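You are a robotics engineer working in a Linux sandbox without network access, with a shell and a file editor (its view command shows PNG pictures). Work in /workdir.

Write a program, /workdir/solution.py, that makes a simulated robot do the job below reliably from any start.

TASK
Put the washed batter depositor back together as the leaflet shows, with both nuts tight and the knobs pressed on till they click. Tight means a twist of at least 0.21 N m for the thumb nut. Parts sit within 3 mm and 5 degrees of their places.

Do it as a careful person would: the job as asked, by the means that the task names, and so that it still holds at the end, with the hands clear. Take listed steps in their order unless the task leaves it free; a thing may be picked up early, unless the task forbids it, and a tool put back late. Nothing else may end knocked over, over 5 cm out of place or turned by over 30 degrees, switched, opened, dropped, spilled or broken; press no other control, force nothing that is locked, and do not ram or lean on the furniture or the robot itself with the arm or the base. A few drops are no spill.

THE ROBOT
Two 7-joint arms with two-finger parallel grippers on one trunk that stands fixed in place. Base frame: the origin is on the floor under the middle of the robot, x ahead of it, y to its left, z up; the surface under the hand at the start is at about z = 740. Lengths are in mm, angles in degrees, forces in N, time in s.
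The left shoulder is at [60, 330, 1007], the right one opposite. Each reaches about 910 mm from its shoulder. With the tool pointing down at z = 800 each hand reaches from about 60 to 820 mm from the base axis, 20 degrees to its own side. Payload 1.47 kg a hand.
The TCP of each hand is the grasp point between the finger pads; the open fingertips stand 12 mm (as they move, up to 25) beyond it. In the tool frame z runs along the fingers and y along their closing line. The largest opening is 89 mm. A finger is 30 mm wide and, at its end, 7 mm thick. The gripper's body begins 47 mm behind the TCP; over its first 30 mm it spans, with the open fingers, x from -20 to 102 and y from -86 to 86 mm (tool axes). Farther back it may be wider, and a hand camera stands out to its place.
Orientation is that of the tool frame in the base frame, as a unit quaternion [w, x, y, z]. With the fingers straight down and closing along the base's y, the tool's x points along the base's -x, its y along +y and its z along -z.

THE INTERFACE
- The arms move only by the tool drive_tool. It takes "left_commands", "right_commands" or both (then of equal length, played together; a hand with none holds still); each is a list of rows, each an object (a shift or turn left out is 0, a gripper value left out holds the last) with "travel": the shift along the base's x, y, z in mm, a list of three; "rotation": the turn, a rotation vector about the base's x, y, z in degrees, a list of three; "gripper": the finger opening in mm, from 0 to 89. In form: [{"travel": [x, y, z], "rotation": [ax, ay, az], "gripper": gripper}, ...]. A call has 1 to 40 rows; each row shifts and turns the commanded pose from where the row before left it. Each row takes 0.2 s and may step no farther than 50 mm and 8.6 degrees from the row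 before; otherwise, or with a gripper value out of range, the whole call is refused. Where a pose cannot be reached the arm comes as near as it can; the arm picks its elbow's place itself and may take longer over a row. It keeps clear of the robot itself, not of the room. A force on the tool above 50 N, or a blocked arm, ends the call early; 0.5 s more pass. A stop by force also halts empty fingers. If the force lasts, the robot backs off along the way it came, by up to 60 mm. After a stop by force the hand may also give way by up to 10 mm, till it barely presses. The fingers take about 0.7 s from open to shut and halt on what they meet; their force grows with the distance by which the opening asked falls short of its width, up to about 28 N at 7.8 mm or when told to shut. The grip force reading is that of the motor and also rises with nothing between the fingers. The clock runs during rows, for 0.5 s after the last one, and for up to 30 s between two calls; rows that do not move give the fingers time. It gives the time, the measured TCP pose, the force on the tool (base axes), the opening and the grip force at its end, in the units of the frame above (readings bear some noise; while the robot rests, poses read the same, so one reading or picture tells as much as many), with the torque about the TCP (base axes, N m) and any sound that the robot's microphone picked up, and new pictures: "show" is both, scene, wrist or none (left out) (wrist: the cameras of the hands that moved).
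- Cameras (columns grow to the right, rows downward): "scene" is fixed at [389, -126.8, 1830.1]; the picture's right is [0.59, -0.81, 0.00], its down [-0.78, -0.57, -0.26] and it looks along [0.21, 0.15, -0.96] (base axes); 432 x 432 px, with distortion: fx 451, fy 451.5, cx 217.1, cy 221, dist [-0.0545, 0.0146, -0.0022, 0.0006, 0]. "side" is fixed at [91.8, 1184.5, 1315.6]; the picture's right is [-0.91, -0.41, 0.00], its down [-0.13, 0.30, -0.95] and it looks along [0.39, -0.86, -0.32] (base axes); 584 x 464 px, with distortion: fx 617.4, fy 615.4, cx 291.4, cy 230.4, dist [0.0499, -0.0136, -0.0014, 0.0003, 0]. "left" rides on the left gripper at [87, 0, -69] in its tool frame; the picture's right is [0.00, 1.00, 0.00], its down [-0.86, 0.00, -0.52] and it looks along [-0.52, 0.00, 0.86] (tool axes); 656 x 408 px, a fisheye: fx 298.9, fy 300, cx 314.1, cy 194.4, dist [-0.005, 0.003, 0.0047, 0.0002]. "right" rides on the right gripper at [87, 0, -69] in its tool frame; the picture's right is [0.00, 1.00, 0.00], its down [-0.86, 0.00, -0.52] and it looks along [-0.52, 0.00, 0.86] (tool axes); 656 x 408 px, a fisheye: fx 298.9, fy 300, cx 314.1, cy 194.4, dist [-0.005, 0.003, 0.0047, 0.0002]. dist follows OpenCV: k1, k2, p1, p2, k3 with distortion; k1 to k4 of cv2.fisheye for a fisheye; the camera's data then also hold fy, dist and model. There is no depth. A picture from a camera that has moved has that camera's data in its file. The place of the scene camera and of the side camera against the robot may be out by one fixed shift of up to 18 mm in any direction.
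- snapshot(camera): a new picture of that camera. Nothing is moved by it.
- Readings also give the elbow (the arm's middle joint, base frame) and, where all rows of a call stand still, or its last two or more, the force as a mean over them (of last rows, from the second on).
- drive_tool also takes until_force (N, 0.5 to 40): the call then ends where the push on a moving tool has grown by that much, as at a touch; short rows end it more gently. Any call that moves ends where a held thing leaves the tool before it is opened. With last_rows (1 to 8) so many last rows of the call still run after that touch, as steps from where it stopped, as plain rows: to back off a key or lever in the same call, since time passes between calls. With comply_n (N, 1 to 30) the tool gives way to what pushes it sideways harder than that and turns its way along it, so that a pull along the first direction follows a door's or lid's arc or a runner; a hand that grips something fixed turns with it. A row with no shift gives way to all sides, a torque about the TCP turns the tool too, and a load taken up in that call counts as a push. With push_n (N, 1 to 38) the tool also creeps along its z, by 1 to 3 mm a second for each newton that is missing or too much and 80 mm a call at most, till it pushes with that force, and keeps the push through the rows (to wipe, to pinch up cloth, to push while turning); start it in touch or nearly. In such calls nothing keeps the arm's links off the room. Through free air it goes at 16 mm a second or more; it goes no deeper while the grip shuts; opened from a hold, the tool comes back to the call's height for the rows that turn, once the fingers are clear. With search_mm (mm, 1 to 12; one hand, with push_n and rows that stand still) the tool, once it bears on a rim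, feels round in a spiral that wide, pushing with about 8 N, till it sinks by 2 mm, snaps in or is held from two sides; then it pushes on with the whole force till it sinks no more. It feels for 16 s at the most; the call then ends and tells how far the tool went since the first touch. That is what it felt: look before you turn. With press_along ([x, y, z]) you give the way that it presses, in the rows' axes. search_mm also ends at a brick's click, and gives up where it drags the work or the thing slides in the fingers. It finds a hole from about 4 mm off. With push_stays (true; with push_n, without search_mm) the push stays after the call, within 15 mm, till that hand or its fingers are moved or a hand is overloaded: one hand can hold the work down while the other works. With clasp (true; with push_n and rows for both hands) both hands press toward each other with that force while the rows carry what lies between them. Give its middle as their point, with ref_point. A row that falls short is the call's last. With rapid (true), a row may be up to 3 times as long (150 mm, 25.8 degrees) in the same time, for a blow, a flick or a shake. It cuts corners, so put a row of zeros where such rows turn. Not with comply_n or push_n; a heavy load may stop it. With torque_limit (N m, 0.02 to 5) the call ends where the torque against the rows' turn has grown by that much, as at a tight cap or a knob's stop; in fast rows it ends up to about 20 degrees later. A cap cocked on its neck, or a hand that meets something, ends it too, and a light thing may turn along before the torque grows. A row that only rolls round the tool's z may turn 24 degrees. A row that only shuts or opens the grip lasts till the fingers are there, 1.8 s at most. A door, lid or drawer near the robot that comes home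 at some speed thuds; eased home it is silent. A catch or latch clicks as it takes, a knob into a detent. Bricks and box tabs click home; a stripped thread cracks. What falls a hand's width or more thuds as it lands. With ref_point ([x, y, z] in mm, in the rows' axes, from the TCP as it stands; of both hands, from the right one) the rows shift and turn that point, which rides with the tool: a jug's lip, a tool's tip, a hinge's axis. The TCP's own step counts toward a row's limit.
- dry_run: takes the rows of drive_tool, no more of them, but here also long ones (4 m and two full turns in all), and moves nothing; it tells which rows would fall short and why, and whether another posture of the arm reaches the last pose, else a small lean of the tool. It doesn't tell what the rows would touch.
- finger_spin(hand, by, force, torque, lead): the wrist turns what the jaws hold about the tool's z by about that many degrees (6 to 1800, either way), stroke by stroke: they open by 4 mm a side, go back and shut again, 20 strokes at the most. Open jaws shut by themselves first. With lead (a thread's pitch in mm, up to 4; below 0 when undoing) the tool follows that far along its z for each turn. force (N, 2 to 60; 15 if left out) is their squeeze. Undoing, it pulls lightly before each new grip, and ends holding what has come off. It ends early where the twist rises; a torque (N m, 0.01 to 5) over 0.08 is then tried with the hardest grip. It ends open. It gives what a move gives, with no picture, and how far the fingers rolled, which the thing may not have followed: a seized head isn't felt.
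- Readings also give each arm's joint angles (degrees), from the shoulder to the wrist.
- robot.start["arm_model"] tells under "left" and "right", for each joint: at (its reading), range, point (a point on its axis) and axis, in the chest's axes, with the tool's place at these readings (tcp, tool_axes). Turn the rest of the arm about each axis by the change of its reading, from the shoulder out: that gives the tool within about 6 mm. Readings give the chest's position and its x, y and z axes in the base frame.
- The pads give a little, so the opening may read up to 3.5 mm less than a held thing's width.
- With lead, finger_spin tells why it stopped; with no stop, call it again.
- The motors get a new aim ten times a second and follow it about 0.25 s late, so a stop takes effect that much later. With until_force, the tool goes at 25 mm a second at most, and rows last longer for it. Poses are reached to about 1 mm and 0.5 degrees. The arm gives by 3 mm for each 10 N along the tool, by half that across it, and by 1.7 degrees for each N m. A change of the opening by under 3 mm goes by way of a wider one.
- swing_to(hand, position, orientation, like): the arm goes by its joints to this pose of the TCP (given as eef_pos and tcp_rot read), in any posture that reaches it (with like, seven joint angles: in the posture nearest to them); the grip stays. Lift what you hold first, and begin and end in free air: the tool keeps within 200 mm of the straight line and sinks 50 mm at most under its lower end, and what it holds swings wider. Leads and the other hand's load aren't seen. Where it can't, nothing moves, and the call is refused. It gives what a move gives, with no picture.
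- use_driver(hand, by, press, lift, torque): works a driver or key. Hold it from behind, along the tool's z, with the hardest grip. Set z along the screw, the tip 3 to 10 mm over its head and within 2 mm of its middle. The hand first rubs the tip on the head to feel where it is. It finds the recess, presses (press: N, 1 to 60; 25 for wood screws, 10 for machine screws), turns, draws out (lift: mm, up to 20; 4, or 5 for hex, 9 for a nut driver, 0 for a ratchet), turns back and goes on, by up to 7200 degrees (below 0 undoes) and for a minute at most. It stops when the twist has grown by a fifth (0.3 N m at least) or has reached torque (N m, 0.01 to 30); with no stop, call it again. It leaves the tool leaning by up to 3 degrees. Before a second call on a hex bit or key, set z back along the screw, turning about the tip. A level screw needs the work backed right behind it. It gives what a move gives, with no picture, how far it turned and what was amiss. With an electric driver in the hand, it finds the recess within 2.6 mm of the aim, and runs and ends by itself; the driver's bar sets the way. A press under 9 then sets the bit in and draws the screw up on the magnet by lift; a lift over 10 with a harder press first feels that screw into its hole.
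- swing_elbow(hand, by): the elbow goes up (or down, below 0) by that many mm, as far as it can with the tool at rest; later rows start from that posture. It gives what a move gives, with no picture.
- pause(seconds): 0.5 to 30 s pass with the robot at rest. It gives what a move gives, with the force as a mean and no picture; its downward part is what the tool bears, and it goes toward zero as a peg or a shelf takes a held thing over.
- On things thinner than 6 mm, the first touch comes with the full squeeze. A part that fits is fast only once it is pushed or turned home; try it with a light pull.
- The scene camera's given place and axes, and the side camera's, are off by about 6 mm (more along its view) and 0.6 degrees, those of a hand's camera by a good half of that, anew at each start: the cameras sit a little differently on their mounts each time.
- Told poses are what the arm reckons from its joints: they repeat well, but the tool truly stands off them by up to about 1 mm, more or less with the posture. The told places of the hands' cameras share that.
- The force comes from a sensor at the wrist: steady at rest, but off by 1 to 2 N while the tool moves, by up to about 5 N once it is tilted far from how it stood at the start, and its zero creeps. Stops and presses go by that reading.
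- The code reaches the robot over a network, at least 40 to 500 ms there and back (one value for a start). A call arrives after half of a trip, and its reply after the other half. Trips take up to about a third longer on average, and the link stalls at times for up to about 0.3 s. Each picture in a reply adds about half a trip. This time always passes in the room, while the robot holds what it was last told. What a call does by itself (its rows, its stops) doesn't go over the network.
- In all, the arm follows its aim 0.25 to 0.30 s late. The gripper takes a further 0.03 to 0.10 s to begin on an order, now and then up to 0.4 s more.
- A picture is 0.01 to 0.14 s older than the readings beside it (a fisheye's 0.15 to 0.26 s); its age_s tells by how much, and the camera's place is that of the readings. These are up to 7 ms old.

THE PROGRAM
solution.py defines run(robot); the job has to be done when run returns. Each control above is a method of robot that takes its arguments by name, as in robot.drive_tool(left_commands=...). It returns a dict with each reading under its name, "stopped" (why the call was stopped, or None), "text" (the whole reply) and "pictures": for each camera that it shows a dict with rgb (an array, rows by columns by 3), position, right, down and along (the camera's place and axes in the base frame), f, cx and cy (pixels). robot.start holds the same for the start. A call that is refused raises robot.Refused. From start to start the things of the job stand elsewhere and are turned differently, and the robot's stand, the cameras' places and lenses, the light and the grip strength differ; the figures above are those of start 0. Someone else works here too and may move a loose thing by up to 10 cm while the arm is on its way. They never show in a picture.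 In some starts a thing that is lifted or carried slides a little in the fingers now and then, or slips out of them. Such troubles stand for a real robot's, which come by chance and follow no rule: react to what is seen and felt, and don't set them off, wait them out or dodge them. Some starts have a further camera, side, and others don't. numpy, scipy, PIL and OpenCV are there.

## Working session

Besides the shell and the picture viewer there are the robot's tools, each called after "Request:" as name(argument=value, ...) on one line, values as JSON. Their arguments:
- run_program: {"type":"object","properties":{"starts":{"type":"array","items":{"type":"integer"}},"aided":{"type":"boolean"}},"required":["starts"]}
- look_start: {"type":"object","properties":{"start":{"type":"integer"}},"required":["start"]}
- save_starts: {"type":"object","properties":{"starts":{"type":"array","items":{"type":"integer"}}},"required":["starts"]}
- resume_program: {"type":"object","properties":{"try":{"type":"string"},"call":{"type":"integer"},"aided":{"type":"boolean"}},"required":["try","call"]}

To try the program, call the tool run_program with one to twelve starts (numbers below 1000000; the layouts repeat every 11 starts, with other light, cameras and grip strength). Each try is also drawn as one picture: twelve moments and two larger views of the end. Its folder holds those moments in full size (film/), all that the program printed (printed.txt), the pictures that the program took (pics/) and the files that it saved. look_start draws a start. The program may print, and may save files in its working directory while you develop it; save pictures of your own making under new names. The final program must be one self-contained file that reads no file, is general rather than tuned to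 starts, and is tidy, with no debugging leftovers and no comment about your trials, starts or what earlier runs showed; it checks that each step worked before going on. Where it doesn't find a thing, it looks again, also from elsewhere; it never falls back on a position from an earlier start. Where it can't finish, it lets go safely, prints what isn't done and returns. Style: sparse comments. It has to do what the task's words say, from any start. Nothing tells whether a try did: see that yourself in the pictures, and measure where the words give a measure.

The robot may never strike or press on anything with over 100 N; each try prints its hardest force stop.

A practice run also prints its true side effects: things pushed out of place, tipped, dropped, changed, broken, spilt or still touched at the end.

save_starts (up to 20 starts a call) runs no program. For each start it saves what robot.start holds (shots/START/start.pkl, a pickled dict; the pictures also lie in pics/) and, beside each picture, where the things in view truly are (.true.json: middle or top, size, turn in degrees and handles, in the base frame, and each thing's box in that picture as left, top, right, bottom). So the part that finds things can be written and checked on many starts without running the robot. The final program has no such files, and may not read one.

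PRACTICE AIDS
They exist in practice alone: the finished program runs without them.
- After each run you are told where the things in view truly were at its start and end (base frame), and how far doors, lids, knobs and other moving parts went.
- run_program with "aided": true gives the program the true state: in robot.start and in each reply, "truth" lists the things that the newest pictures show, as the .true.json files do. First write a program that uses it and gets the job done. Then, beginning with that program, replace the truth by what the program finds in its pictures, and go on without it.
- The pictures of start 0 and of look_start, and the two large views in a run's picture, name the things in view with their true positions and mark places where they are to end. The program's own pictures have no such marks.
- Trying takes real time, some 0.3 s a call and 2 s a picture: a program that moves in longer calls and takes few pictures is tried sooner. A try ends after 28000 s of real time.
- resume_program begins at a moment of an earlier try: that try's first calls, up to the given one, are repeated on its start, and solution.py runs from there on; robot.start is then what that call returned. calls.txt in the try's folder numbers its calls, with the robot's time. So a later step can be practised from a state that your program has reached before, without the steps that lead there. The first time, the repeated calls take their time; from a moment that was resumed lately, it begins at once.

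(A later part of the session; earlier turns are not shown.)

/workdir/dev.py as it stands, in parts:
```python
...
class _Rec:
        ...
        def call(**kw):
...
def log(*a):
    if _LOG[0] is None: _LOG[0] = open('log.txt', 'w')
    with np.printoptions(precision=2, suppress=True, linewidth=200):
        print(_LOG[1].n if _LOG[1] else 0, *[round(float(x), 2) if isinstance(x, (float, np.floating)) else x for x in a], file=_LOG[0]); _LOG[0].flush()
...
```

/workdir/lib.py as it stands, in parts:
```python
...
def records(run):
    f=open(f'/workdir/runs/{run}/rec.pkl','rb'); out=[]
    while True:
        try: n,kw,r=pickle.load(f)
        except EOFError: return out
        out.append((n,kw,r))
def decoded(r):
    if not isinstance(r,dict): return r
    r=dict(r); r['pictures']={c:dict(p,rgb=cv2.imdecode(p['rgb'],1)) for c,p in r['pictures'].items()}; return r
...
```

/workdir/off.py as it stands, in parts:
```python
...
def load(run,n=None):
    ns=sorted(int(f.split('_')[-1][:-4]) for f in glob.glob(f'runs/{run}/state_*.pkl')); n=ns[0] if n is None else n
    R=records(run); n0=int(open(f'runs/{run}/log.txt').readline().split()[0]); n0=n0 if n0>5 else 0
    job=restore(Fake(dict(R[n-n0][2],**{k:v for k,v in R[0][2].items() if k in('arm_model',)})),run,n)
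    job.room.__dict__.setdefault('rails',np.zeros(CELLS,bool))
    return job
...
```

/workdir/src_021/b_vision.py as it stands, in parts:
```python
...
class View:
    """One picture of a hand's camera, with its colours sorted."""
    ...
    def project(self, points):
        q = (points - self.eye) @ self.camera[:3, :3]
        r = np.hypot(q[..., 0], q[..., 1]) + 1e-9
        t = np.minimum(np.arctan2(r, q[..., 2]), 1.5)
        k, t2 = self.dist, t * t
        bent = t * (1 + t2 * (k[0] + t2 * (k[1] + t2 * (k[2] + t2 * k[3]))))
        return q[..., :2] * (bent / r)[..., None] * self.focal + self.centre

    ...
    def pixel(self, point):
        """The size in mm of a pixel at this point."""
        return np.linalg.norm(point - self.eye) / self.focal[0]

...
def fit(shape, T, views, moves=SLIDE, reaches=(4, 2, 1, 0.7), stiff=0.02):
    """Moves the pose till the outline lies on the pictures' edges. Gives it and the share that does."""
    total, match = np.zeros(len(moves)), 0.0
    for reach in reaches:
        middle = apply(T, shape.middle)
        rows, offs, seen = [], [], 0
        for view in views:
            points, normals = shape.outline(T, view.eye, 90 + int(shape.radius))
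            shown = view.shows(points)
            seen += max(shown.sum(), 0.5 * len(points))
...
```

Request:
run_program(starts=[33,34,35,36,37,38,39,41,42,43], aided=true)

```text
start 33: the program ran to its end; ended at 1629 s after 654 calls; force stops 0; side effects: none; picture: runs/021_start33/film.png
truly, at the start (base frame, mm): nozzle middle [584.0, -50.0, 757.0], turned 10.0 degrees; seal ring middle [436.0, 208.0, 743.0], turned -164.0 degrees; barrel middle [502.0, 320.0, 772.0], turned 96.0 degrees; piston middle [505.0, 390.0, 792.0], turned -132.0 degrees; nozzle middle [537.0, 155.0, 762.0], turned 76.0 degrees; seal ring middle [446.0, -207.0, 743.0], turned 72.0 degrees; barrel middle [655.0, 441.0, 772.0], turned 47.0 degrees; piston middle [612.0, 361.0, 792.0], turned 122.0 degrees; nozzle middle [598.0, 49.0, 762.0], turned 139.0 degrees; seal ring middle [589.0, -5.0, 743.0], turned 10.0 degrees; barrel middle [736.0, 363.0, 772.0], turned -138.0 degrees; piston middle [770.0, 143.0, 792.0], turned 53.0 degrees; clamp plate middle [678.0, -242.0, 760.0], turned 0.0 degrees; push bar middle [680.0, -315.0, 760.0], turned 6.0 degrees; knob middle [504.0, -138.0, 750.0], turned 168.0 degrees; knob middle [469.0, 96.0, 750.0], turned -28.0 degrees
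truly, at the end (base frame, mm): nozzle middle [677.0, 20.0, 800.0], turned -145.0 degrees; seal ring middle [679.0, 82.0, 812.0], turned 67.0 degrees; barrel middle [679.0, -43.0, 847.0], turned 148.0 degrees; piston middle [678.0, 81.0, 867.0], turned -139.0 degrees; nozzle middle [679.0, 81.0, 800.0], turned -51.0 degrees; seal ring middle [678.0, -41.0, 812.0], turned 110.0 degrees; barrel middle [678.0, 81.0, 847.0], turned -6.0 degrees; piston middle [679.0, -43.0, 867.0], turned 137.0 degrees; nozzle middle [679.0, -42.0, 800.0], turned 124.0 degrees; seal ring middle [678.0, 19.0, 812.0], turned 75.0 degrees; barrel middle [678.0, 19.0, 847.0], turned -130.0 degrees; piston middle [678.0, 19.0, 867.0], turned -8.0 degrees; clamp plate middle [678.0, 20.0, 869.0], turned 90.0 degrees; push bar middle [679.0, 19.0, 904.0], turned 90.0 degrees; knob middle [679.0, -43.0, 918.0], turned 77.0 degrees; knob middle [678.0, 81.0, 918.0], turned -81.0 degrees

start 34: the program ran to its end; ended at 1870 s after 809 calls; force stops 0; side effects: none; picture: runs/021_start34/film.png
truly, at the start (base frame, mm): nozzle middle [736.0, 509.0, 762.0], turned -55.0 degrees; seal ring middle [422.0, 70.0, 743.0], turned -41.0 degrees; barrel middle [808.0, 253.0, 772.0], turned -72.0 degrees; piston middle [514.0, 345.0, 792.0], turned -22.0 degrees; nozzle middle [557.0, 172.0, 762.0], turned -91.0 degrees; seal ring middle [614.0, 169.0, 743.0], turned 118.0 degrees; barrel middle [595.0, 559.0, 772.0], turned 148.0 degrees; piston middle [601.0, 452.0, 792.0], turned 102.0 degrees; nozzle middle [572.0, 243.0, 762.0], turned 39.0 degrees; seal ring middle [576.0, 288.0, 743.0], turned -164.0 degrees; barrel middle [449.0, 294.0, 772.0], turned 9.0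 degrees; piston middle [445.0, 500.0, 792.0], turned -28.0 degrees; clamp plate middle [678.0, -142.0, 760.0], turned 0.0 degrees; push bar middle [660.0, -212.0, 760.0], turned 6.0 degrees; knob middle [593.0, 104.0, 750.0], turned -117.0 degrees; knob middle [542.0, -7.0, 750.0], turned -172.0 degrees
truly, at the end (base frame, mm): nozzle middle [678.0, 58.0, 800.0], turned 132.0 degrees; seal ring middle [678.0, 121.0, 812.0], turned -42.0 degrees; barrel middle [678.0, 59.0, 847.0], turned -161.0 degrees; piston middle [678.0, 121.0, 867.0], turned -30.0 degrees; nozzle middle [678.0, 120.0, 800.0], turned -84.0 degrees; seal ring middle [679.0, 183.0, 812.0], turned -1.0 degrees; barrel middle [678.0, 183.0, 847.0], turned 119.0 degrees; piston middle [679.0, 183.0, 867.0], turned -13.0 degrees; nozzle middle [678.0, 182.0, 800.0], turned 48.0 degrees; seal ring middle [678.0, 59.0, 812.0], turned -37.0 degrees; barrel middle [678.0, 120.0, 847.0], turned -13.0 degrees; piston middle [678.0, 59.0, 867.0], turned -31.0 degrees; clamp plate middle [678.0, 121.0, 869.0], turned 90.0 degrees; push bar middle [679.0, 121.0, 904.0], turned 90.0 degrees; knob middle [678.0, 121.0, 918.0], turned 94.0 degrees; knob middle [679.0, 183.0, 918.0], turned -144.0 degrees

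start 35: the program ran to its end; ended at 1419 s after 639 calls; force stops 0; side effects: none; picture: runs/021_start35/film.png
truly, at the start (base frame, mm): nozzle middle [753.0, 189.0, 762.0], turned 102.0 degrees; seal ring middle [378.0, 209.0, 743.0], turned -127.0 degrees; barrel middle [699.0, 382.0, 772.0], turned -135.0 degrees; piston middle [549.0, 554.0, 792.0], turned 26.0 degrees; nozzle middle [783.0, 89.0, 762.0], turned -153.0 degrees; seal ring middle [498.0, -107.0, 743.0], turned 9.0 degrees; barrel middle [547.0, 385.0, 772.0], turned -10.0 degrees; piston middle [530.0, 485.0, 792.0], turned -10.0 degrees; nozzle middle [663.0, 471.0, 762.0], turned 110.0 degrees; seal ring middle [580.0, -43.0, 743.0], turned -78.0 degrees; barrel middle [564.0, 197.0, 772.0], turned 93.0 degrees; piston middle [805.0, 357.0, 792.0], turned 85.0 degrees; clamp plate middle [678.0, -192.0, 760.0], turned 0.0 degrees; push bar middle [661.0, -259.0, 760.0], turned 3.0 degrees; knob middle [603.0, 102.0, 750.0], turned 70.0 degrees; knob middle [538.0, -301.0, 750.0], turned 52.0 degrees
truly, at the end (base frame, mm): nozzle middle [678.0, 8.0, 800.0], turned -3.0 degrees; seal ring middle [678.0, 134.0, 812.0], turned 102.0 degrees; barrel middle [677.0, 71.0, 847.0], turned -158.0 degrees; piston middle [678.0, 133.0, 867.0], turned -72.0 degrees; nozzle middle [677.0, 70.0, 800.0], turned 125.0 degrees; seal ring middle [677.0, 9.0, 812.0], turned 50.0 degrees; barrel middle [677.0, 9.0, 847.0], turned 43.0 degrees; piston middle [677.0, 71.0, 867.0], turned -54.0 degrees; nozzle middle [678.0, 133.0, 800.0], turned 101.0 degrees; seal ring middle [677.0, 71.0, 812.0], turned -71.0 degrees; barrel middle [678.0, 133.0, 847.0], turned 93.0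 degrees; piston middle [677.0, 9.0, 867.0], turned 2.0 degrees; clamp plate middle [678.0, 70.0, 869.0], turned 90.0 degrees; push bar middle [678.0, 71.0, 904.0], turned 90.0 degrees; knob middle [678.0, 133.0, 918.0], turned 153.0 degrees; knob middle [677.0, 9.0, 918.0], turned 81.0 degrees

start 36: the program ran to its end; ended at 1361 s after 638 calls; force stops 0; side effects: none; picture: runs/021_start36/film.png
truly, at the start (base frame, mm): nozzle middle [578.0, -95.0, 768.0], turned 97.0 degrees; seal ring middle [513.0, -103.0, 743.0], turned 115.0 degrees; barrel middle [683.0, 338.0, 772.0], turned 109.0 degrees; piston middle [417.0, -39.0, 792.0], turned -129.0 degrees; nozzle middle [795.0, 53.0, 762.0], turned -32.0 degrees; seal ring middle [508.0, -405.0, 743.0], turned 140.0 degrees; barrel middle [620.0, 202.0, 772.0], turned 176.0 degrees; piston middle [402.0, 183.0, 792.0], turned 89.0 degrees; nozzle middle [747.0, 218.0, 762.0], turned 160.0 degrees; seal ring middle [593.0, -101.0, 743.0], turned 180.0 degrees; barrel middle [475.0, 115.0, 772.0], turned 138.0 degrees; piston middle [860.0, 248.0, 792.0], turned 113.0 degrees; clamp plate middle [678.0, -392.0, 760.0], turned 0.0 degrees; push bar middle [654.0, -462.0, 760.0], turned 7.0 degrees; knob middle [568.0, 13.0, 750.0], turned -173.0 degrees; knob middle [588.0, -316.0, 750.0], turned -19.0 degrees
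truly, at the end (base frame, mm): nozzle middle [678.0, -192.0, 800.0], turned 36.0 degrees; seal ring middle [677.0, -192.0, 812.0], turned 45.0 degrees; barrel middle [678.0, -68.0, 847.0], turned 42.0 degrees; piston middle [677.0, -192.0, 867.0], turned 141.0 degrees; nozzle middle [678.0, -129.0, 800.0], turned -69.0 degrees; seal ring middle [677.0, -129.0, 812.0], turned 49.0 degrees; barrel middle [678.0, -193.0, 847.0], turned -169.0 degrees; piston middle [678.0, -68.0, 867.0], turned -8.0 degrees; nozzle middle [678.0, -67.0, 800.0], turned 92.0 degrees; seal ring middle [677.0, -67.0, 812.0], turned 96.0 degrees; barrel middle [678.0, -130.0, 847.0], turned 146.0 degrees; piston middle [678.0, -130.0, 867.0], turned 53.0 degrees; clamp plate middle [678.0, -130.0, 869.0], turned -90.0 degrees; push bar middle [678.0, -130.0, 904.0], turned -90.0 degrees; knob middle [678.0, -68.0, 918.0], turned -143.0 degrees; knob middle [677.0, -192.0, 918.0], turned -11.0 degrees

start 37: the program ran to its end; ended at 1482 s after 649 calls; force stops 0; side effects: none; picture: runs/021_start37/film.png
truly, at the start (base frame, mm): nozzle middle [486.0, 3.0, 762.0], turned 80.0 degrees; seal ring middle [491.0, -183.0, 743.0], turned -8.0 degrees; barrel middle [506.0, 99.0, 772.0], turned -45.0 degrees; piston middle [809.0, 269.0, 792.0], turned -174.0 degrees; nozzle middle [526.0, 338.0, 762.0], turned 178.0 degrees; seal ring middle [465.0, 181.0, 743.0], turned 2.0 degrees; barrel middle [737.0, 316.0, 772.0], turned 157.0 degrees; piston middle [732.0, 397.0, 792.0], turned -72.0 degrees; nozzle middle [735.0, 119.0, 762.0], turned -141.0 degrees; seal ring middle [437.0, 254.0, 743.0], turned -102.0 degrees; barrel middle [628.0, 304.0,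 772.0], turned -91.0 degrees; piston middle [523.0, 402.0, 792.0], turned -2.0 degrees; clamp plate middle [678.0, -292.0, 760.0], turned 0.0 degrees; push bar middle [702.0, -358.0, 760.0], turned 2.0 degrees; knob middle [634.0, -206.0, 750.0], turned 84.0 degrees; knob middle [777.0, -150.0, 750.0], turned 52.0 degrees
truly, at the end (base frame, mm): nozzle middle [677.0, -92.0, 800.0], turned 26.0 degrees; seal ring middle [678.0, -92.0, 812.0], turned -89.0 degrees; barrel middle [677.0, -29.0, 847.0], turned -32.0 degrees; piston middle [677.0, -92.0, 867.0], turned 148.0 degrees; nozzle middle [678.0, -30.0, 800.0], turned 171.0 degrees; seal ring middle [678.0, -29.0, 812.0], turned -16.0 degrees; barrel middle [678.0, 32.0, 847.0], turned 104.0 degrees; piston middle [678.0, 32.0, 867.0], turned -34.0 degrees; nozzle middle [678.0, 32.0, 800.0], turned 24.0 degrees; seal ring middle [678.0, 31.0, 812.0], turned -154.0 degrees; barrel middle [678.0, -92.0, 847.0], turned -74.0 degrees; piston middle [678.0, -30.0, 867.0], turned 29.0 degrees; clamp plate middle [678.0, -30.0, 869.0], turned 90.0 degrees; push bar middle [678.0, -30.0, 904.0], turned 90.0 degrees; knob middle [678.0, 32.0, 918.0], turned -51.0 degrees; knob middle [677.0, -92.0, 918.0], turned 180.0 degrees

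start 38: the program ran to its end; ended at 1493 s after 643 calls; force stops 0; side effects: none; picture: runs/021_start38/film.png
truly, at the start (base frame, mm): nozzle middle [615.0, 232.0, 762.0], turned 73.0 degrees; seal ring middle [788.0, 28.0, 743.0], turned -160.0 degrees; barrel middle [536.0, 135.0, 772.0], turned 66.0 degrees; piston middle [446.0, 245.0, 792.0], turned 101.0 degrees; nozzle middle [761.0, 104.0, 762.0], turned -167.0 degrees; seal ring middle [777.0, 265.0, 743.0], turned 145.0 degrees; barrel middle [537.0, 254.0, 772.0], turned 84.0 degrees; piston middle [652.0, 478.0, 792.0], turned -56.0 degrees; nozzle middle [754.0, 251.0, 762.0], turned 139.0 degrees; seal ring middle [568.0, 421.0, 743.0], turned -85.0 degrees; barrel middle [664.0, 616.0, 772.0], turned 91.0 degrees; piston middle [822.0, 410.0, 792.0], turned -31.0 degrees; clamp plate middle [678.0, -142.0, 760.0], turned 0.0 degrees; push bar middle [658.0, -207.0, 760.0], turned 1.0 degrees; knob middle [449.0, 149.0, 750.0], turned 175.0 degrees; knob middle [598.0, -64.0, 750.0], turned -50.0 degrees
truly, at the end (base frame, mm): nozzle middle [678.0, 181.0, 800.0], turned 52.0 degrees; seal ring middle [678.0, 181.0, 812.0], turned 127.0 degrees; barrel middle [678.0, 119.0, 847.0], turned 59.0 degrees; piston middle [678.0, 182.0, 867.0], turned 78.0 degrees; nozzle middle [678.0, 57.0, 800.0], turned 88.0 degrees; seal ring middle [677.0, 57.0, 812.0], turned 53.0 degrees; barrel middle [678.0, 181.0, 847.0], turned 83.0 degrees; piston middle [678.0, 119.0, 867.0], turned -93.0 degrees; nozzle middle [678.0, 119.0, 800.0], turned 56.0 degrees; seal ring middle [678.0, 120.0, 812.0], turned -113.0 degrees; barrel middle [678.0, 57.0, 847.0], turned 121.0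 degrees; piston middle [678.0, 57.0, 867.0], turned -158.0 degrees; clamp plate middle [678.0, 120.0, 869.0], turned 90.0 degrees; push bar middle [678.0, 120.0, 904.0], turned 90.0 degrees; knob middle [678.0, 119.0, 918.0], turned 47.0 degrees; knob middle [678.0, 182.0, 918.0], turned -65.0 degrees

start 39: the program ran to its end; ended at 1484 s after 610 calls; force stops 0; side effects: none; picture: runs/021_start39/film.png
truly, at the start (base frame, mm): nozzle middle [476.0, 123.0, 762.0], turned 135.0 degrees; seal ring middle [742.0, -88.0, 743.0], turned 90.0 degrees; barrel middle [775.0, 325.0, 772.0], turned 118.0 degrees; piston middle [695.0, 330.0, 792.0], turned -175.0 degrees; nozzle middle [566.0, -18.0, 762.0], turned 59.0 degrees; seal ring middle [583.0, 288.0, 743.0], turned 72.0 degrees; barrel middle [700.0, 395.0, 772.0], turned 99.0 degrees; piston middle [613.0, 482.0, 792.0], turned 148.0 degrees; nozzle middle [627.0, 360.0, 762.0], turned 111.0 degrees; seal ring middle [516.0, 225.0, 743.0], turned 89.0 degrees; barrel middle [835.0, 187.0, 772.0], turned -159.0 degrees; piston middle [481.0, 296.0, 792.0], turned 116.0 degrees; clamp plate middle [678.0, -292.0, 760.0], turned 0.0 degrees; push bar middle [678.0, -358.0, 760.0], turned -2.0 degrees; knob middle [778.0, -217.0, 750.0], turned 29.0 degrees; knob middle [828.0, -131.0, 750.0], turned -141.0 degrees
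truly, at the end (base frame, mm): nozzle middle [678.0, 32.0, 800.0], turned 112.0 degrees; barrel middle [679.0, -30.0, 847.0], turned 80.0 degrees; piston middle [678.0, 33.0, 867.0], turned 73.0 degrees; nozzle middle [678.0, -92.0, 800.0], turned -1.0 degrees; seal ring middle [679.0, -29.0, 812.0], turned 101.0 degrees; barrel middle [679.0, 32.0, 847.0], turned 91.0 degrees; piston middle [679.0, -92.0, 867.0], turned 111.0 degrees; nozzle middle [678.0, -29.0, 800.0], turned 21.0 degrees; seal ring middle [678.0, 33.0, 812.0], turned -26.0 degrees; barrel middle [679.0, -92.0, 847.0], turned 148.0 degrees; piston middle [679.0, -30.0, 867.0], turned 109.0 degrees; clamp plate middle [679.0, -30.0, 869.0], turned 90.0 degrees; push bar middle [679.0, -30.0, 904.0], turned 90.0 degrees; knob middle [679.0, -30.0, 918.0], turned -31.0 degrees; knob middle [678.0, 33.0, 918.0], turned 174.0 degrees; knob middle [679.0, -92.0, 918.0], turned 164.0 degrees

start 41: the program ran to its end; ended at 4031 s after 1638 calls; force stops 0; side effects: none; picture: runs/021_start41/film.png
truly, at the start (base frame, mm): nozzle middle [523.0, 453.0, 762.0], turned 56.0 degrees; seal ring middle [760.0, 232.0, 743.0], turned -130.0 degrees; barrel middle [451.0, 228.0, 772.0], turned 71.0 degrees; piston middle [785.0, 418.0, 792.0], turned -121.0 degrees; nozzle middle [596.0, 138.0, 762.0], turned 176.0 degrees; seal ring middle [557.0, 203.0, 743.0], turned 118.0 degrees; barrel middle [763.0, 152.0, 772.0], turned -159.0 degrees; piston middle [667.0, 436.0, 792.0], turned 102.0 degrees; nozzle middle [546.0, 69.0, 762.0], turned 71.0 degrees; seal ring middle [568.0, -56.0, 743.0], turned 44.0 degrees; barrel middle [492.0, 361.0, 772.0], turned 48.0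 degrees; piston middle [613.0, 549.0, 792.0], turned 5.0 degrees; clamp plate middle [677.0, -197.0, 760.0], turned -1.0 degrees; push bar middle [692.0, -271.0, 760.0], turned -2.0 degrees; knob middle [738.0, -116.0, 750.0], turned 53.0 degrees; knob middle [763.0, 80.0, 750.0], turned 150.0 degrees
truly, at the end (base frame, mm): nozzle middle [679.0, 8.0, 800.0], turned 79.0 degrees; seal ring middle [678.0, 8.0, 812.0], turned -110.0 degrees; barrel middle [679.0, 8.0, 847.0], turned 146.0 degrees; piston middle [785.0, 418.0, 792.0], turned -121.0 degrees; nozzle middle [678.0, 69.0, 800.0], turned 49.0 degrees; seal ring middle [678.0, 132.0, 812.0], turned 120.0 degrees; barrel middle [678.0, 70.0, 847.0], turned 50.0 degrees; piston middle [667.0, 436.0, 792.0], turned 102.0 degrees; nozzle middle [679.0, 132.0, 800.0], turned 86.0 degrees; seal ring middle [679.0, 70.0, 812.0], turned -48.0 degrees; barrel middle [678.0, 132.0, 847.0], turned 25.0 degrees; piston middle [613.0, 549.0, 792.0], turned 5.0 degrees; clamp plate middle [678.0, 70.0, 869.0], turned 90.0 degrees; push bar middle [692.0, -271.0, 760.0], turned -2.0 degrees; knob middle [738.0, -116.0, 750.0], turned 53.0 degrees; knob middle [379.0, 131.0, 750.0], turned 23.0 degrees
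Traceback (most recent call last):
  File "solution.py", line 1873, in run
    job.assemble()
    ~~~~~~~~~~~~^^
  File "solution.py", line 1794, in assemble
    raise Trouble(f'a {kind} could not be fitted')
<run_path>.Trouble: a nut could not be fitted

start 42: the program ran to its end; ended at 1508 s after 641 calls; force stops 0; side effects: none; picture: runs/021_start42/film.png
truly, at the start (base frame, mm): nozzle middle [525.0, 83.0, 760.0], turned 42.0 degrees; seal ring middle [522.0, 366.0, 743.0], turned -40.0 degrees; barrel middle [479.0, 277.0, 772.0], turned -76.0 degrees; piston middle [761.0, 457.0, 792.0], turned 49.0 degrees; nozzle middle [536.0, 199.0, 762.0], turned 71.0 degrees; seal ring middle [784.0, 42.0, 743.0], turned 45.0 degrees; barrel middle [609.0, 537.0, 772.0], turned 141.0 degrees; piston middle [783.0, 343.0, 792.0], turned -40.0 degrees; nozzle middle [597.0, 417.0, 762.0], turned 118.0 degrees; seal ring middle [513.0, 108.0, 743.0], turned 29.0 degrees; barrel middle [685.0, 410.0, 772.0], turned -40.0 degrees; piston middle [730.0, 513.0, 792.0], turned -165.0 degrees; clamp plate middle [678.0, -192.0, 760.0], turned 0.0 degrees; push bar middle [678.0, -266.0, 760.0], turned -4.0 degrees; knob middle [588.0, 102.0, 750.0], turned 58.0 degrees; knob middle [594.0, 40.0, 750.0], turned -57.0 degrees
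truly, at the end (base frame, mm): nozzle middle [678.0, 8.0, 800.0], turned 19.0 degrees; seal ring middle [678.0, 8.0, 812.0], turned -18.0 degrees; barrel middle [678.0, 132.0, 847.0], turned -93.0 degrees; piston middle [678.0, 8.0, 867.0], turned 12.0 degrees; nozzle middle [678.0, 70.0, 800.0], turned 64.0 degrees; seal ring middle [677.0, 70.0, 812.0], turned -106.0 degrees; barrel middle [678.0, 8.0, 847.0], turned 178.0 degrees; piston middle [678.0, 132.0, 867.0], turned -137.0 degrees; nozzle middle [678.0, 132.0, 800.0], turned 103.0 degrees; seal ring middle [678.0, 133.0, 812.0], turned 31.0 degrees; barrel middle [678.0, 70.0, 847.0], turned -85.0 degrees; piston middle [678.0, 70.0, 867.0], turned 135.0 degrees; clamp plate middle [677.0, 71.0, 869.0], turned 90.0 degrees; push bar middle [678.0, 70.0, 904.0], turned 90.0 degrees; knob middle [678.0, 70.0, 918.0], turned 73.0 degrees; knob middle [678.0, 8.0, 918.0], turned -162.0 degrees

start 43: the program ran to its end; ended at 2294 s after 885 calls; force stops 0; side effects: none; picture: runs/021_start43/film.png
truly, at the start (base frame, mm): nozzle middle [734.0, 143.0, 762.0], turned -152.0 degrees; seal ring middle [782.0, 38.0, 743.0], turned 134.0 degrees; barrel middle [576.0, 379.0, 772.0], turned 151.0 degrees; piston middle [423.0, 240.0, 792.0], turned 72.0 degrees; nozzle middle [581.0, 213.0, 762.0], turned -159.0 degrees; seal ring middle [390.0, 371.0, 743.0], turned -40.0 degrees; barrel middle [708.0, 458.0, 772.0], turned 124.0 degrees; piston middle [847.0, 464.0, 792.0], turned 161.0 degrees; nozzle middle [492.0, 237.0, 762.0], turned -135.0 degrees; seal ring middle [505.0, -170.0, 743.0], turned -180.0 degrees; barrel middle [827.0, 214.0, 772.0], turned 35.0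 degrees; piston middle [638.0, 499.0, 792.0], turned 82.0 degrees; clamp plate middle [678.0, -192.0, 760.0], turned 0.0 degrees; push bar middle [661.0, -268.0, 760.0], turned 7.0 degrees; knob middle [501.0, -269.0, 750.0], turned 47.0 degrees; knob middle [775.0, -95.0, 750.0], turned -142.0 degrees
truly, at the end (base frame, mm): nozzle middle [677.0, 70.0, 800.0], turned 81.0 degrees; seal ring middle [677.0, 133.0, 812.0], turned -80.0 degrees; barrel middle [677.0, 133.0, 847.0], turned 122.0 degrees; piston middle [676.0, 132.0, 867.0], turned -26.0 degrees; nozzle middle [677.0, 132.0, 800.0], turned -150.0 degrees; seal ring middle [678.0, 71.0, 812.0], turned -143.0 degrees; barrel middle [677.0, 70.0, 847.0], turned 86.0 degrees; piston middle [677.0, 9.0, 867.0], turned 66.0 degrees; nozzle middle [678.0, 9.0, 800.0], turned -165.0 degrees; seal ring middle [678.0, 8.0, 812.0], turned -133.0 degrees; barrel middle [678.0, 9.0, 847.0], turned -41.0 degrees; piston middle [611.0, 77.0, 755.0], turned 71.0 degrees; clamp plate middle [678.0, 71.0, 869.0], turned 90.0 degrees; push bar middle [661.0, -268.0, 760.0], turned 7.0 degrees; knob middle [501.0, -269.0, 750.0], turned 47.0 degrees; knob middle [775.0, -95.0, 750.0], turned -142.0 degrees
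Traceback (most recent call last):
  File "solution.py", line 1873, in run
    job.assemble()
    ~~~~~~~~~~~~^^
  File "solution.py", line 1794, in assemble
    raise Trouble(f'a {kind} could not be fitted')
<run_path>.Trouble: a piston could not be fitted
```

```bash
cd /workdir && cp -r src src_021 && ./S 021 12
```

```text
== runs/021_start33 654 cpu 112.21
96 TROUBLE it is not where it was
199   searched [-1.33 -1.54  1.48] [0.3 0.9 0.9]
== runs/021_start34 809 cpu 129.3
355 TROUBLE it slipped from the fingers
373   SLID
501 TROUBLE the hand met something
531   searched [ 1.09 -0.12  8.07] [-1.9  0.9  6.7]
541   searched [0.19 0.28 4.97] [-1.4  1.2  7.2]
544   SLID
610 TROUBLE the hand met something
718 TROUBLE it slipped from the fingers
== runs/021_start35 639 cpu 140.56
341   SLID
358 TROUBLE it has moved
547   SLID
== runs/021_start36 638 cpu 109.45
169   SLID
== runs/021_start37 649 cpu 102.41
146 TROUBLE it has moved
343   SLID
348   searched [ 2.5  -0.38  1.95] [-3.   2.9  8.3]
== runs/021_start38 643 cpu 114.21
132 TROUBLE it has moved
== runs/021_start39 610 cpu 98.99
== runs/021_start41 1638 cpu 672.8
126 TROUBLE it slipped from the fingers
129 TROUBLE again it slipped from the fingers
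409   SLID
530 TROUBLE the arm fell short
543 TROUBLE it has moved
696 TROUBLE it has moved
841 TROUBLE it has moved
994 TROUBLE it has moved
1330 TROUBLE the arm fell short
1481 TROUBLE the arm fell short
== runs/021_start42 641 cpu 120.72
364   SLID
== runs/021_start43 885 cpu 228.31
74 TROUBLE it has moved
295   SLID
370 TROUBLE it slipped from the fingers
386 TROUBLE it has moved
407 TROUBLE it slipped from the fingers
420 TROUBLE it has moved
426 TROUBLE it is not where it was
680 TROUBLE the arm fell short
796 TROUBLE it slipped from the fingers
806 TROUBLE it was not found, or there is no way to take it
813 TROUBLE it was not found, or there is no way to take it
820 TROUBLE it was not found, or there is no way to take it
```

```bash
cd /workdir && ./C 021_start41 120 135 | cut -c1-220; ./C 021_start41 490 560 | grep -v "^[0-9]*     drive" | cut -c1-200 | head -40
```

```text
120     drive l 5 {'until_force': 5} [796.1, 26.1, 778.2] F [-0.6, -0.1, 0.5] w 39.3 0.0 E 194  
121     drive l 2  [796.3, 26.3, 773.9] F [-0.9, -0.2, 0.3] w 39.3 0.0 E 194  
122     drive l 1  [796.2, 26.4, 773.8] F [-0.9, 0.1, 0.6] w 28.1 23.8 E 194  
122   grip nut 28.1 23.8 [-0.17  0.09 -0.16]
123     drive l 2 {'show': 'wrist'} [796.2, 26.4, 773.8] F [-0.7, -0.1, 0.4] w 28.1 23.8 E 194  
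123   in hand [-0.52  0.03  0.24] 0.16 0.99
124     drive l 4 {'until_force': 15} [796.3, 26.4, 803.7] F [-0.4, -0.3, -0.4] w 28.1 23.6 E 195  
125     drive l 3  [796.3, 26.6, 812.9] F [-0.6, -0.3, -0.2] w 28.1 23.9 E 195  
126     drive l 24  [501.6, -9.2, 804.4] F [0.0, -0.5, -0.4] w 22.1 0.1 E 263 stopped in row 24 (left hand): the held thing left the tool; the commanded pose is now the measured one ['stopped in row 24 (left hand): the h
126 TROUBLE it slipped from the fingers
127     drive l 5 {'until_force': 20} [502.0, -9.1, 829.5] F [-0.1, -0.4, -0.5] w 19.1 0.1 E 267  
128     drive l 4  [500.5, -9.1, 803.4] F [-0.2, -0.1, -0.4] w 19.1 0.0 E 264  
129     drive l 2 {'show': 'wrist'} [500.6, -9.0, 803.6] F [0.2, -0.1, -0.4] w 19.1 0.1 E 264  
129 TROUBLE again it slipped from the fingers
130     pause r 0 {'seconds': 2} [480.2, -329.6, 1059.9] F [0.0, -0.1, -0.1] w 30.0 0.1 E -347  
131     drive l 1  [500.6, -9.0, 803.6] F [0.0, -0.3, -0.4] w 27.1 0.2 E 264  
132     drive l 7 {'until_force': 15} [501.3, -8.9, 894.6] F [-0.2, -0.4, -0.4] w 27.1 0.2 E 274  
133     drive l 2 {'show': 'wrist'} [501.1, -8.8, 894.3] F [-0.2, -0.5, -0.4] w 27.1 0.0 E 274  
133 CHECKPOINT nozzle 3 299.3
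133 plan nut [610.76   6.79 749.24] 0 right 8.83 [ 0. 18.] 39 None [-75.  18.] 0 [ 409.61 -208.54]
133   walled in 11.94
134     drive l 20  [479.9, 330.1, 894.4] F [-0.1, 0.1, 0.1] w 27.1 0.1 E 329  
135     drive l 7  [478.9, 329.9, 1059.8] F [0.0, 0.3, -0.2] w 27.1 0.1 E 327  
490     swing r 0  [518.8, -44.6, 801.2] F [0.1, 0.1, -0.4] w 29.0 23.9 E -126  
491     swing r 0  [518.0, -44.1, 801.2] F [-0.2, 0.3, -0.1] w 29.0 23.6 E -176  
493   in hand [ 1.12 -0.61 -0.98] -0.64 0.72
498 CHECKPOINT nut 1 1103.9
498 plan nut [521.06 -42.85 749.24] 180 right 38.25 [-52.5  48. ] 39 None [-90. -28.] -104 [528.73 -58.78]
502   sight 1 [521.74 -44.82 740.24] 1.0 free [521.79 -44.81 739.64] 0.15 1.0
502 plan nut [521.74 -44.82 749.24] 0 right 23.8 [-52.5   0. ] 39 None [-75.   0.] 0 [490. -70.]
505   sight 2 [521.51 -44.33 740.24] 0.9 free [521.97 -44.94 741.06] 0.92 0.99
510   grip nut 28.1 19.4 [-0.01  0.13 -0.51]
511   in hand [ 0.02 -0.09 -0.31] 0.38 1.0
514   in hand [ 0.09 -0.01 -0.04] 0.16 1.0
519 CHECKPOINT nut 1 1138.2
519 plan nut [490.27 -69.9  749.24] 0 left 0.96 [0. 0.] 39 122.0 [90.01  0.  ] 0 
525   sight 1 [500.44 -75.39 756.07] 0.59 free [499.35 -75.37 754.32] 97.6 0.62
525 plan nut [492.26 -71.83 754.91] 97 left 38.41 [-23.47  48.  ] 39 None [-157.5   -32.39] -17 [513.79 -53.66]
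527     swing l 0  [476.4, -64.1, 864.6] F [-0.8, -1.6, -0.3] w 38.3 0.0 E 159  
528     swing l 0  [476.4, -64.2, 864.6] F [-1.4, -1.7, -0.1] w 38.3 0.0 E 167  
530   sight 2 [499.07 -75.07 760.9 ] 0.54 free [498.55 -75.02 762.88] 133.27 0.6
530 TROUBLE the arm fell short
533 CHECKPOINT nut 1 1171.0
533 plan nut [490.8  -70.68 749.24] 0 left 4.81 [-22.5   0. ] 39 122.0 [90.01  0.  ] 0 
536     swing l 0  [491.8, -70.9, 864.9] F [-0.1, -0.5, -0.4] w 46.5 0.1 E 157  
537     swing l 0  [491.6, -71.3, 865.1] F [0.1, -0.6, -0.4] w 46.5 0.0 E 175  
539   sight 1 [501.38 -70.68 755.77] 0.56 free [500.4  -70.17 753.94] 97.66 0.61
539 plan nut [492.44 -70.39 754.75] 96 left 39.64 [178.17 -30.  ] 39 None [-97.5   57.48] 9 [520.5  -35.53]
543   sight 2 [501.36 -70.44 755.82] 0.44 free [500.5  -70.32 753.7 ] 95.93 0.45
543 TROUBLE it has moved
552   in slot nut [0. 0. 0.] 0.0 0.0
552   seek nut [476.  -70.2] [(array([490.23, -70.39, 749.24]), 0, 1.3)]
558   in slot nut [0. 0. 0.] 0.0 0.0
558   seek nut [400. -42.] [(array([490.92, -73.36, 752.19]), 43, 1.3)]
```

```bash
cd /workdir && ./L 021_start41 400 | grep -v CHECK | awk '$1>520' | cut -c1-130 | head -50
```

```text
863   seek nut [590. -46.] [(array([486.78, -70.26, 752.19]), 50, 1.3)]
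868   in slot nut [0. 0. 0.] 0.0 0.0
868   seek nut [ 400. -236.] [(array([493.42, -68.58, 753.84]), 84, np.float64(1.49))]
873   in slot nut [0. 0. 0.] 0.0 0.0
873   seek nut [ 590. -236.] [(array([487.43, -68.35, 753.84]), 85, np.float64(1.58))]
875   in slot nut [0. 0. 0.] 0.0 0.0
875   seek nut [400. 144.] [(array([487.43, -68.35, 753.84]), 85, np.float64(1.58))]
880   in slot nut [ 0.22 -0.57  8.38] 0.2 0.0
880   seek nut [590. 144.] [(array([487.43, -68.35, 753.84]), 85, np.float64(1.58))]
885   in slot nut [-0.17 -0.01  5.02] 0.14 0.0
885   seek nut [790. -46.] [(array([487.43, -68.35, 753.84]), 85, np.float64(1.58))]
887   in slot nut [0. 0. 0.] 0.0 0.0
887   seek nut [ 790. -236.] [(array([487.43, -68.35, 753.84]), 85, np.float64(1.58))]
887   seek nut [ 400. -426.] [(array([487.43, -68.35, 753.84]), 85, np.float64(1.58))]
889   in slot nut [0. 0. 0.] 0.0 0.0
889   seek nut [ 590. -426.] [(array([487.43, -68.35, 753.84]), 85, np.float64(1.58))]
894   in slot nut [ 0.11 -0.16 -1.53] 0.21 0.0
894   seek nut [790. 144.] [(array([487.43, -68.35, 753.84]), 85, np.float64(1.58))]
899   in slot nut [0. 0. 0.] 0.0 0.0
899   seek nut [400. 334.] [(array([487.43, -68.35, 753.84]), 85, np.float64(1.58))]
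904   in slot nut [-0.    0.09 -0.7 ] 0.22 0.0
904   seek nut [590. 334.] [(array([487.43, -68.35, 753.84]), 85, np.float64(1.58))]
909   in slot nut [0. 0. 0.] 0.0 0.0
909   seek nut [ 790. -426.] [(array([487.43, -68.35, 753.84]), 85, np.float64(1.58))]
914   in slot nut [0. 0. 0.] 0.0 0.0
914   seek nut [790. 334.] [(array([487.43, -68.35, 753.84]), 85, np.float64(1.58))]
914   seek nut [400. 524.] [(array([487.43, -68.35, 753.84]), 85, np.float64(1.58))]
916   in slot nut [0. 0. 0.] 0.0 0.0
916   seek nut [590. 524.] [(array([487.43, -68.35, 753.84]), 85, np.float64(1.58))]
918   in slot nut [0. 0. 0.] 0.0 0.0
918   seek nut [790. 524.] [(array([487.43, -68.35, 753.84]), 85, np.float64(1.58))]
920   in slot nut [0. 0. 0.] 0.0 0.0
920   seek nut [798.37  69.1 ] [(array([487.43, -68.35, 753.84]), 85, np.float64(1.58))]
922   in slot nut [ 0.14 -0.18 -1.92] 0.23 0.0
922   seek nut [790. 144.] [(array([487.43, -68.35, 753.84]), 85, np.float64(1.58))]
927   in slot nut [-0.19 -0.18 -1.51] 0.21 0.0
927   seek nut [790. -46.] [(array([487.43, -68.35, 753.84]), 85, np.float64(1.58))]
932   in slot nut [ 0.11 -0.1  -0.33] 0.15 0.0
932   seek nut [590. 144.] [(array([487.43, -68.35, 753.84]), 85, np.float64(1.58))]
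937   in slot nut [0. 0. 0.] 0.0 0.0
937   seek nut [590. -46.] [(array([489.22, -73.14, 752.19]), 46, 1.3)]
942   in slot nut [0. 0. 0.] 0.0 0.0
942   seek nut [790. 334.] [(array([489.22, -73.14, 752.19]), 46, 1.3)]
947   in slot nut [0. 0. 0.] 0.0 0.0
947   seek nut [ 790. -236.] [(array([489.22, -73.14, 752.19]), 46, 1.3)]
952   in slot nut [-0.3  -0.15 -0.23] 0.19 0.0
952   seek nut [590. 334.] [(array([489.22, -73.14, 752.19]), 46, 1.3)]
957   in slot nut [0. 0. 0.] 0.0 0.0
957   seek nut [ 590. -236.] [(array([487.43, -68.61, 753.84]), 86, np.float64(1.53))]
959   in slot nut [0. 0. 0.] 0.0 0.0
```

```bash
cd /workdir && ./L 021_start41 4000 | grep "plan nut\|TROUB" | awk '$1>100' | cut -c1-130 | head -24; cat > Z.py <<'E'
# Z.py run x y z call... : zoomed crops round a point
from off import *
run=glob.glob('runs/'+sys.argv[1]+'*')[-1][5:] if not glob.glob('runs/'+sys.argv[1]) else sys.argv[1]
job=load(run); fix={a.side:a.fix for a in job.arms}; at=np.array(list(map(float,sys.argv[2:5]))); R=records(run); ims=[]
n0=int(open(f'runs/{run}/log.txt').readline().split()[0]); n0=n0 if n0>5 else 0
for n in map(int,sys.argv[6:]):
    r=decoded(R[n-n0][2])
    for c in r['pictures']:
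        if c in fix:
            v=View(r['pictures'][c],r[c+'_width'],fix[c]); u=v.project(at); w=float(sys.argv[5])/v.pixel(at); s=160/w
            im=cv2.warpAffine(r['pictures'][c]['rgb'][...,::-1],np.float32([[s,0,160-u[0]*s],[0,s,160-u[1]*s]]),(320,320),flags=cv2.INTER_CUBIC)
            im=np.uint8(np.clip(im*1.4,0,255)); cv2.putText(im,f'{n}',(5,20),0,.6,(0,255,255),2); ims.append(im)
while len(ims)%4: ims.append(ims[0]*0)
cv2.imwrite('v/p.png',np.vstack([np.hstack(ims[i:i+4]) for i in range(0,len(ims),4)]))
E
python3 Z.py 021_start41 505 -58 750 55 498 502 505 511 514 519 525 530 533 539 543 546
```

```text
112 plan nut [797.9   24.57 749.24] 0 left 10.39 [-22.5  24. ] 39 None [-135.   24.] 0 [501.31  -8.69]
117 plan nut [798.01  25.65 749.6 ] 0 left 13.69 [-22.5  24. ] 39 None [-135.   24.] 0 [501.31  -8.69]
126 TROUBLE it slipped from the fingers
129 TROUBLE again it slipped from the fingers
133 plan nut [610.76   6.79 749.24] 0 right 8.83 [ 0. 18.] 39 None [-75.  18.] 0 [ 409.61 -208.54]
139 plan nut [607.31   7.68 753.08] 61 right 21.41 [-19.91  18.  ] 39 None [-52.5   62.41] 17 [ 401.47 -202.31]
421 plan nut [466.95 -16.95 753.84] 89 right 11.37 [76.55 54.  ] 39 None [ 67.5  -35.05] 0 [525.54 -36.64]
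426 plan nut [465.43 -19.87 749.24] 0 right 5.4 [75.  0.] 39 -122.0 [127.43   0.  ] 0 
450 plan nut [ 409.43 -214.83  752.19] 45 right 12.36 [15.75  0.  ] 39 None [-60.    44.78] 0 [516.4  -43.77]
455 plan nut [ 415.17 -216.55  754.91] 101 right 34.76 [-26.22   0.  ] 39 None [-75.   0.] -101.13 [525.78 -38.63]
471 plan nut [525.19 -41.   752.19] 50 right 17.05 [81.08 -6.  ] 39 None [-60.    43.95] 0 [516.53 -44.  ]
476 plan nut [526.78 -38.66 752.25] 33 right 19.57 [95.02  0.  ] 39 None [-60.    33.06] 0 [517.19 -45.13]
498 plan nut [521.06 -42.85 749.24] 180 right 38.25 [-52.5  48. ] 39 None [-90. -28.] -104 [528.73 -58.78]
502 plan nut [521.74 -44.82 749.24] 0 right 23.8 [-52.5   0. ] 39 None [-75.   0.] 0 [490. -70.]
519 plan nut [490.27 -69.9  749.24] 0 left 0.96 [0. 0.] 39 122.0 [90.01  0.  ] 0 
525 plan nut [492.26 -71.83 754.91] 97 left 38.41 [-23.47  48.  ] 39 None [-157.5   -32.39] -17 [513.79 -53.66]
530 TROUBLE the arm fell short
533 plan nut [490.8  -70.68 749.24] 0 left 4.81 [-22.5   0. ] 39 122.0 [90.01  0.  ] 0 
539 plan nut [492.44 -70.39 754.75] 96 left 39.64 [178.17 -30.  ] 39 None [-97.5   57.48] 9 [520.5  -35.53]
543 TROUBLE it has moved
686 plan nut [490.69 -71.07 749.24] 0 left 8.96 [0. 0.] 39 122.0 [90.01  0.  ] 0 
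693 plan nut [487.62 -70.95 754.4 ] 81 left 39.37 [  0.66 -18.  ] 39 None [-97.5   62.66] 0 [521.76 -36.66]
696 TROUBLE it has moved
832 plan nut [490.92 -71.62 749.24] 0 left 12.96 [0. 0.] 39 122.0 [90.01  0.  ] 0 
```

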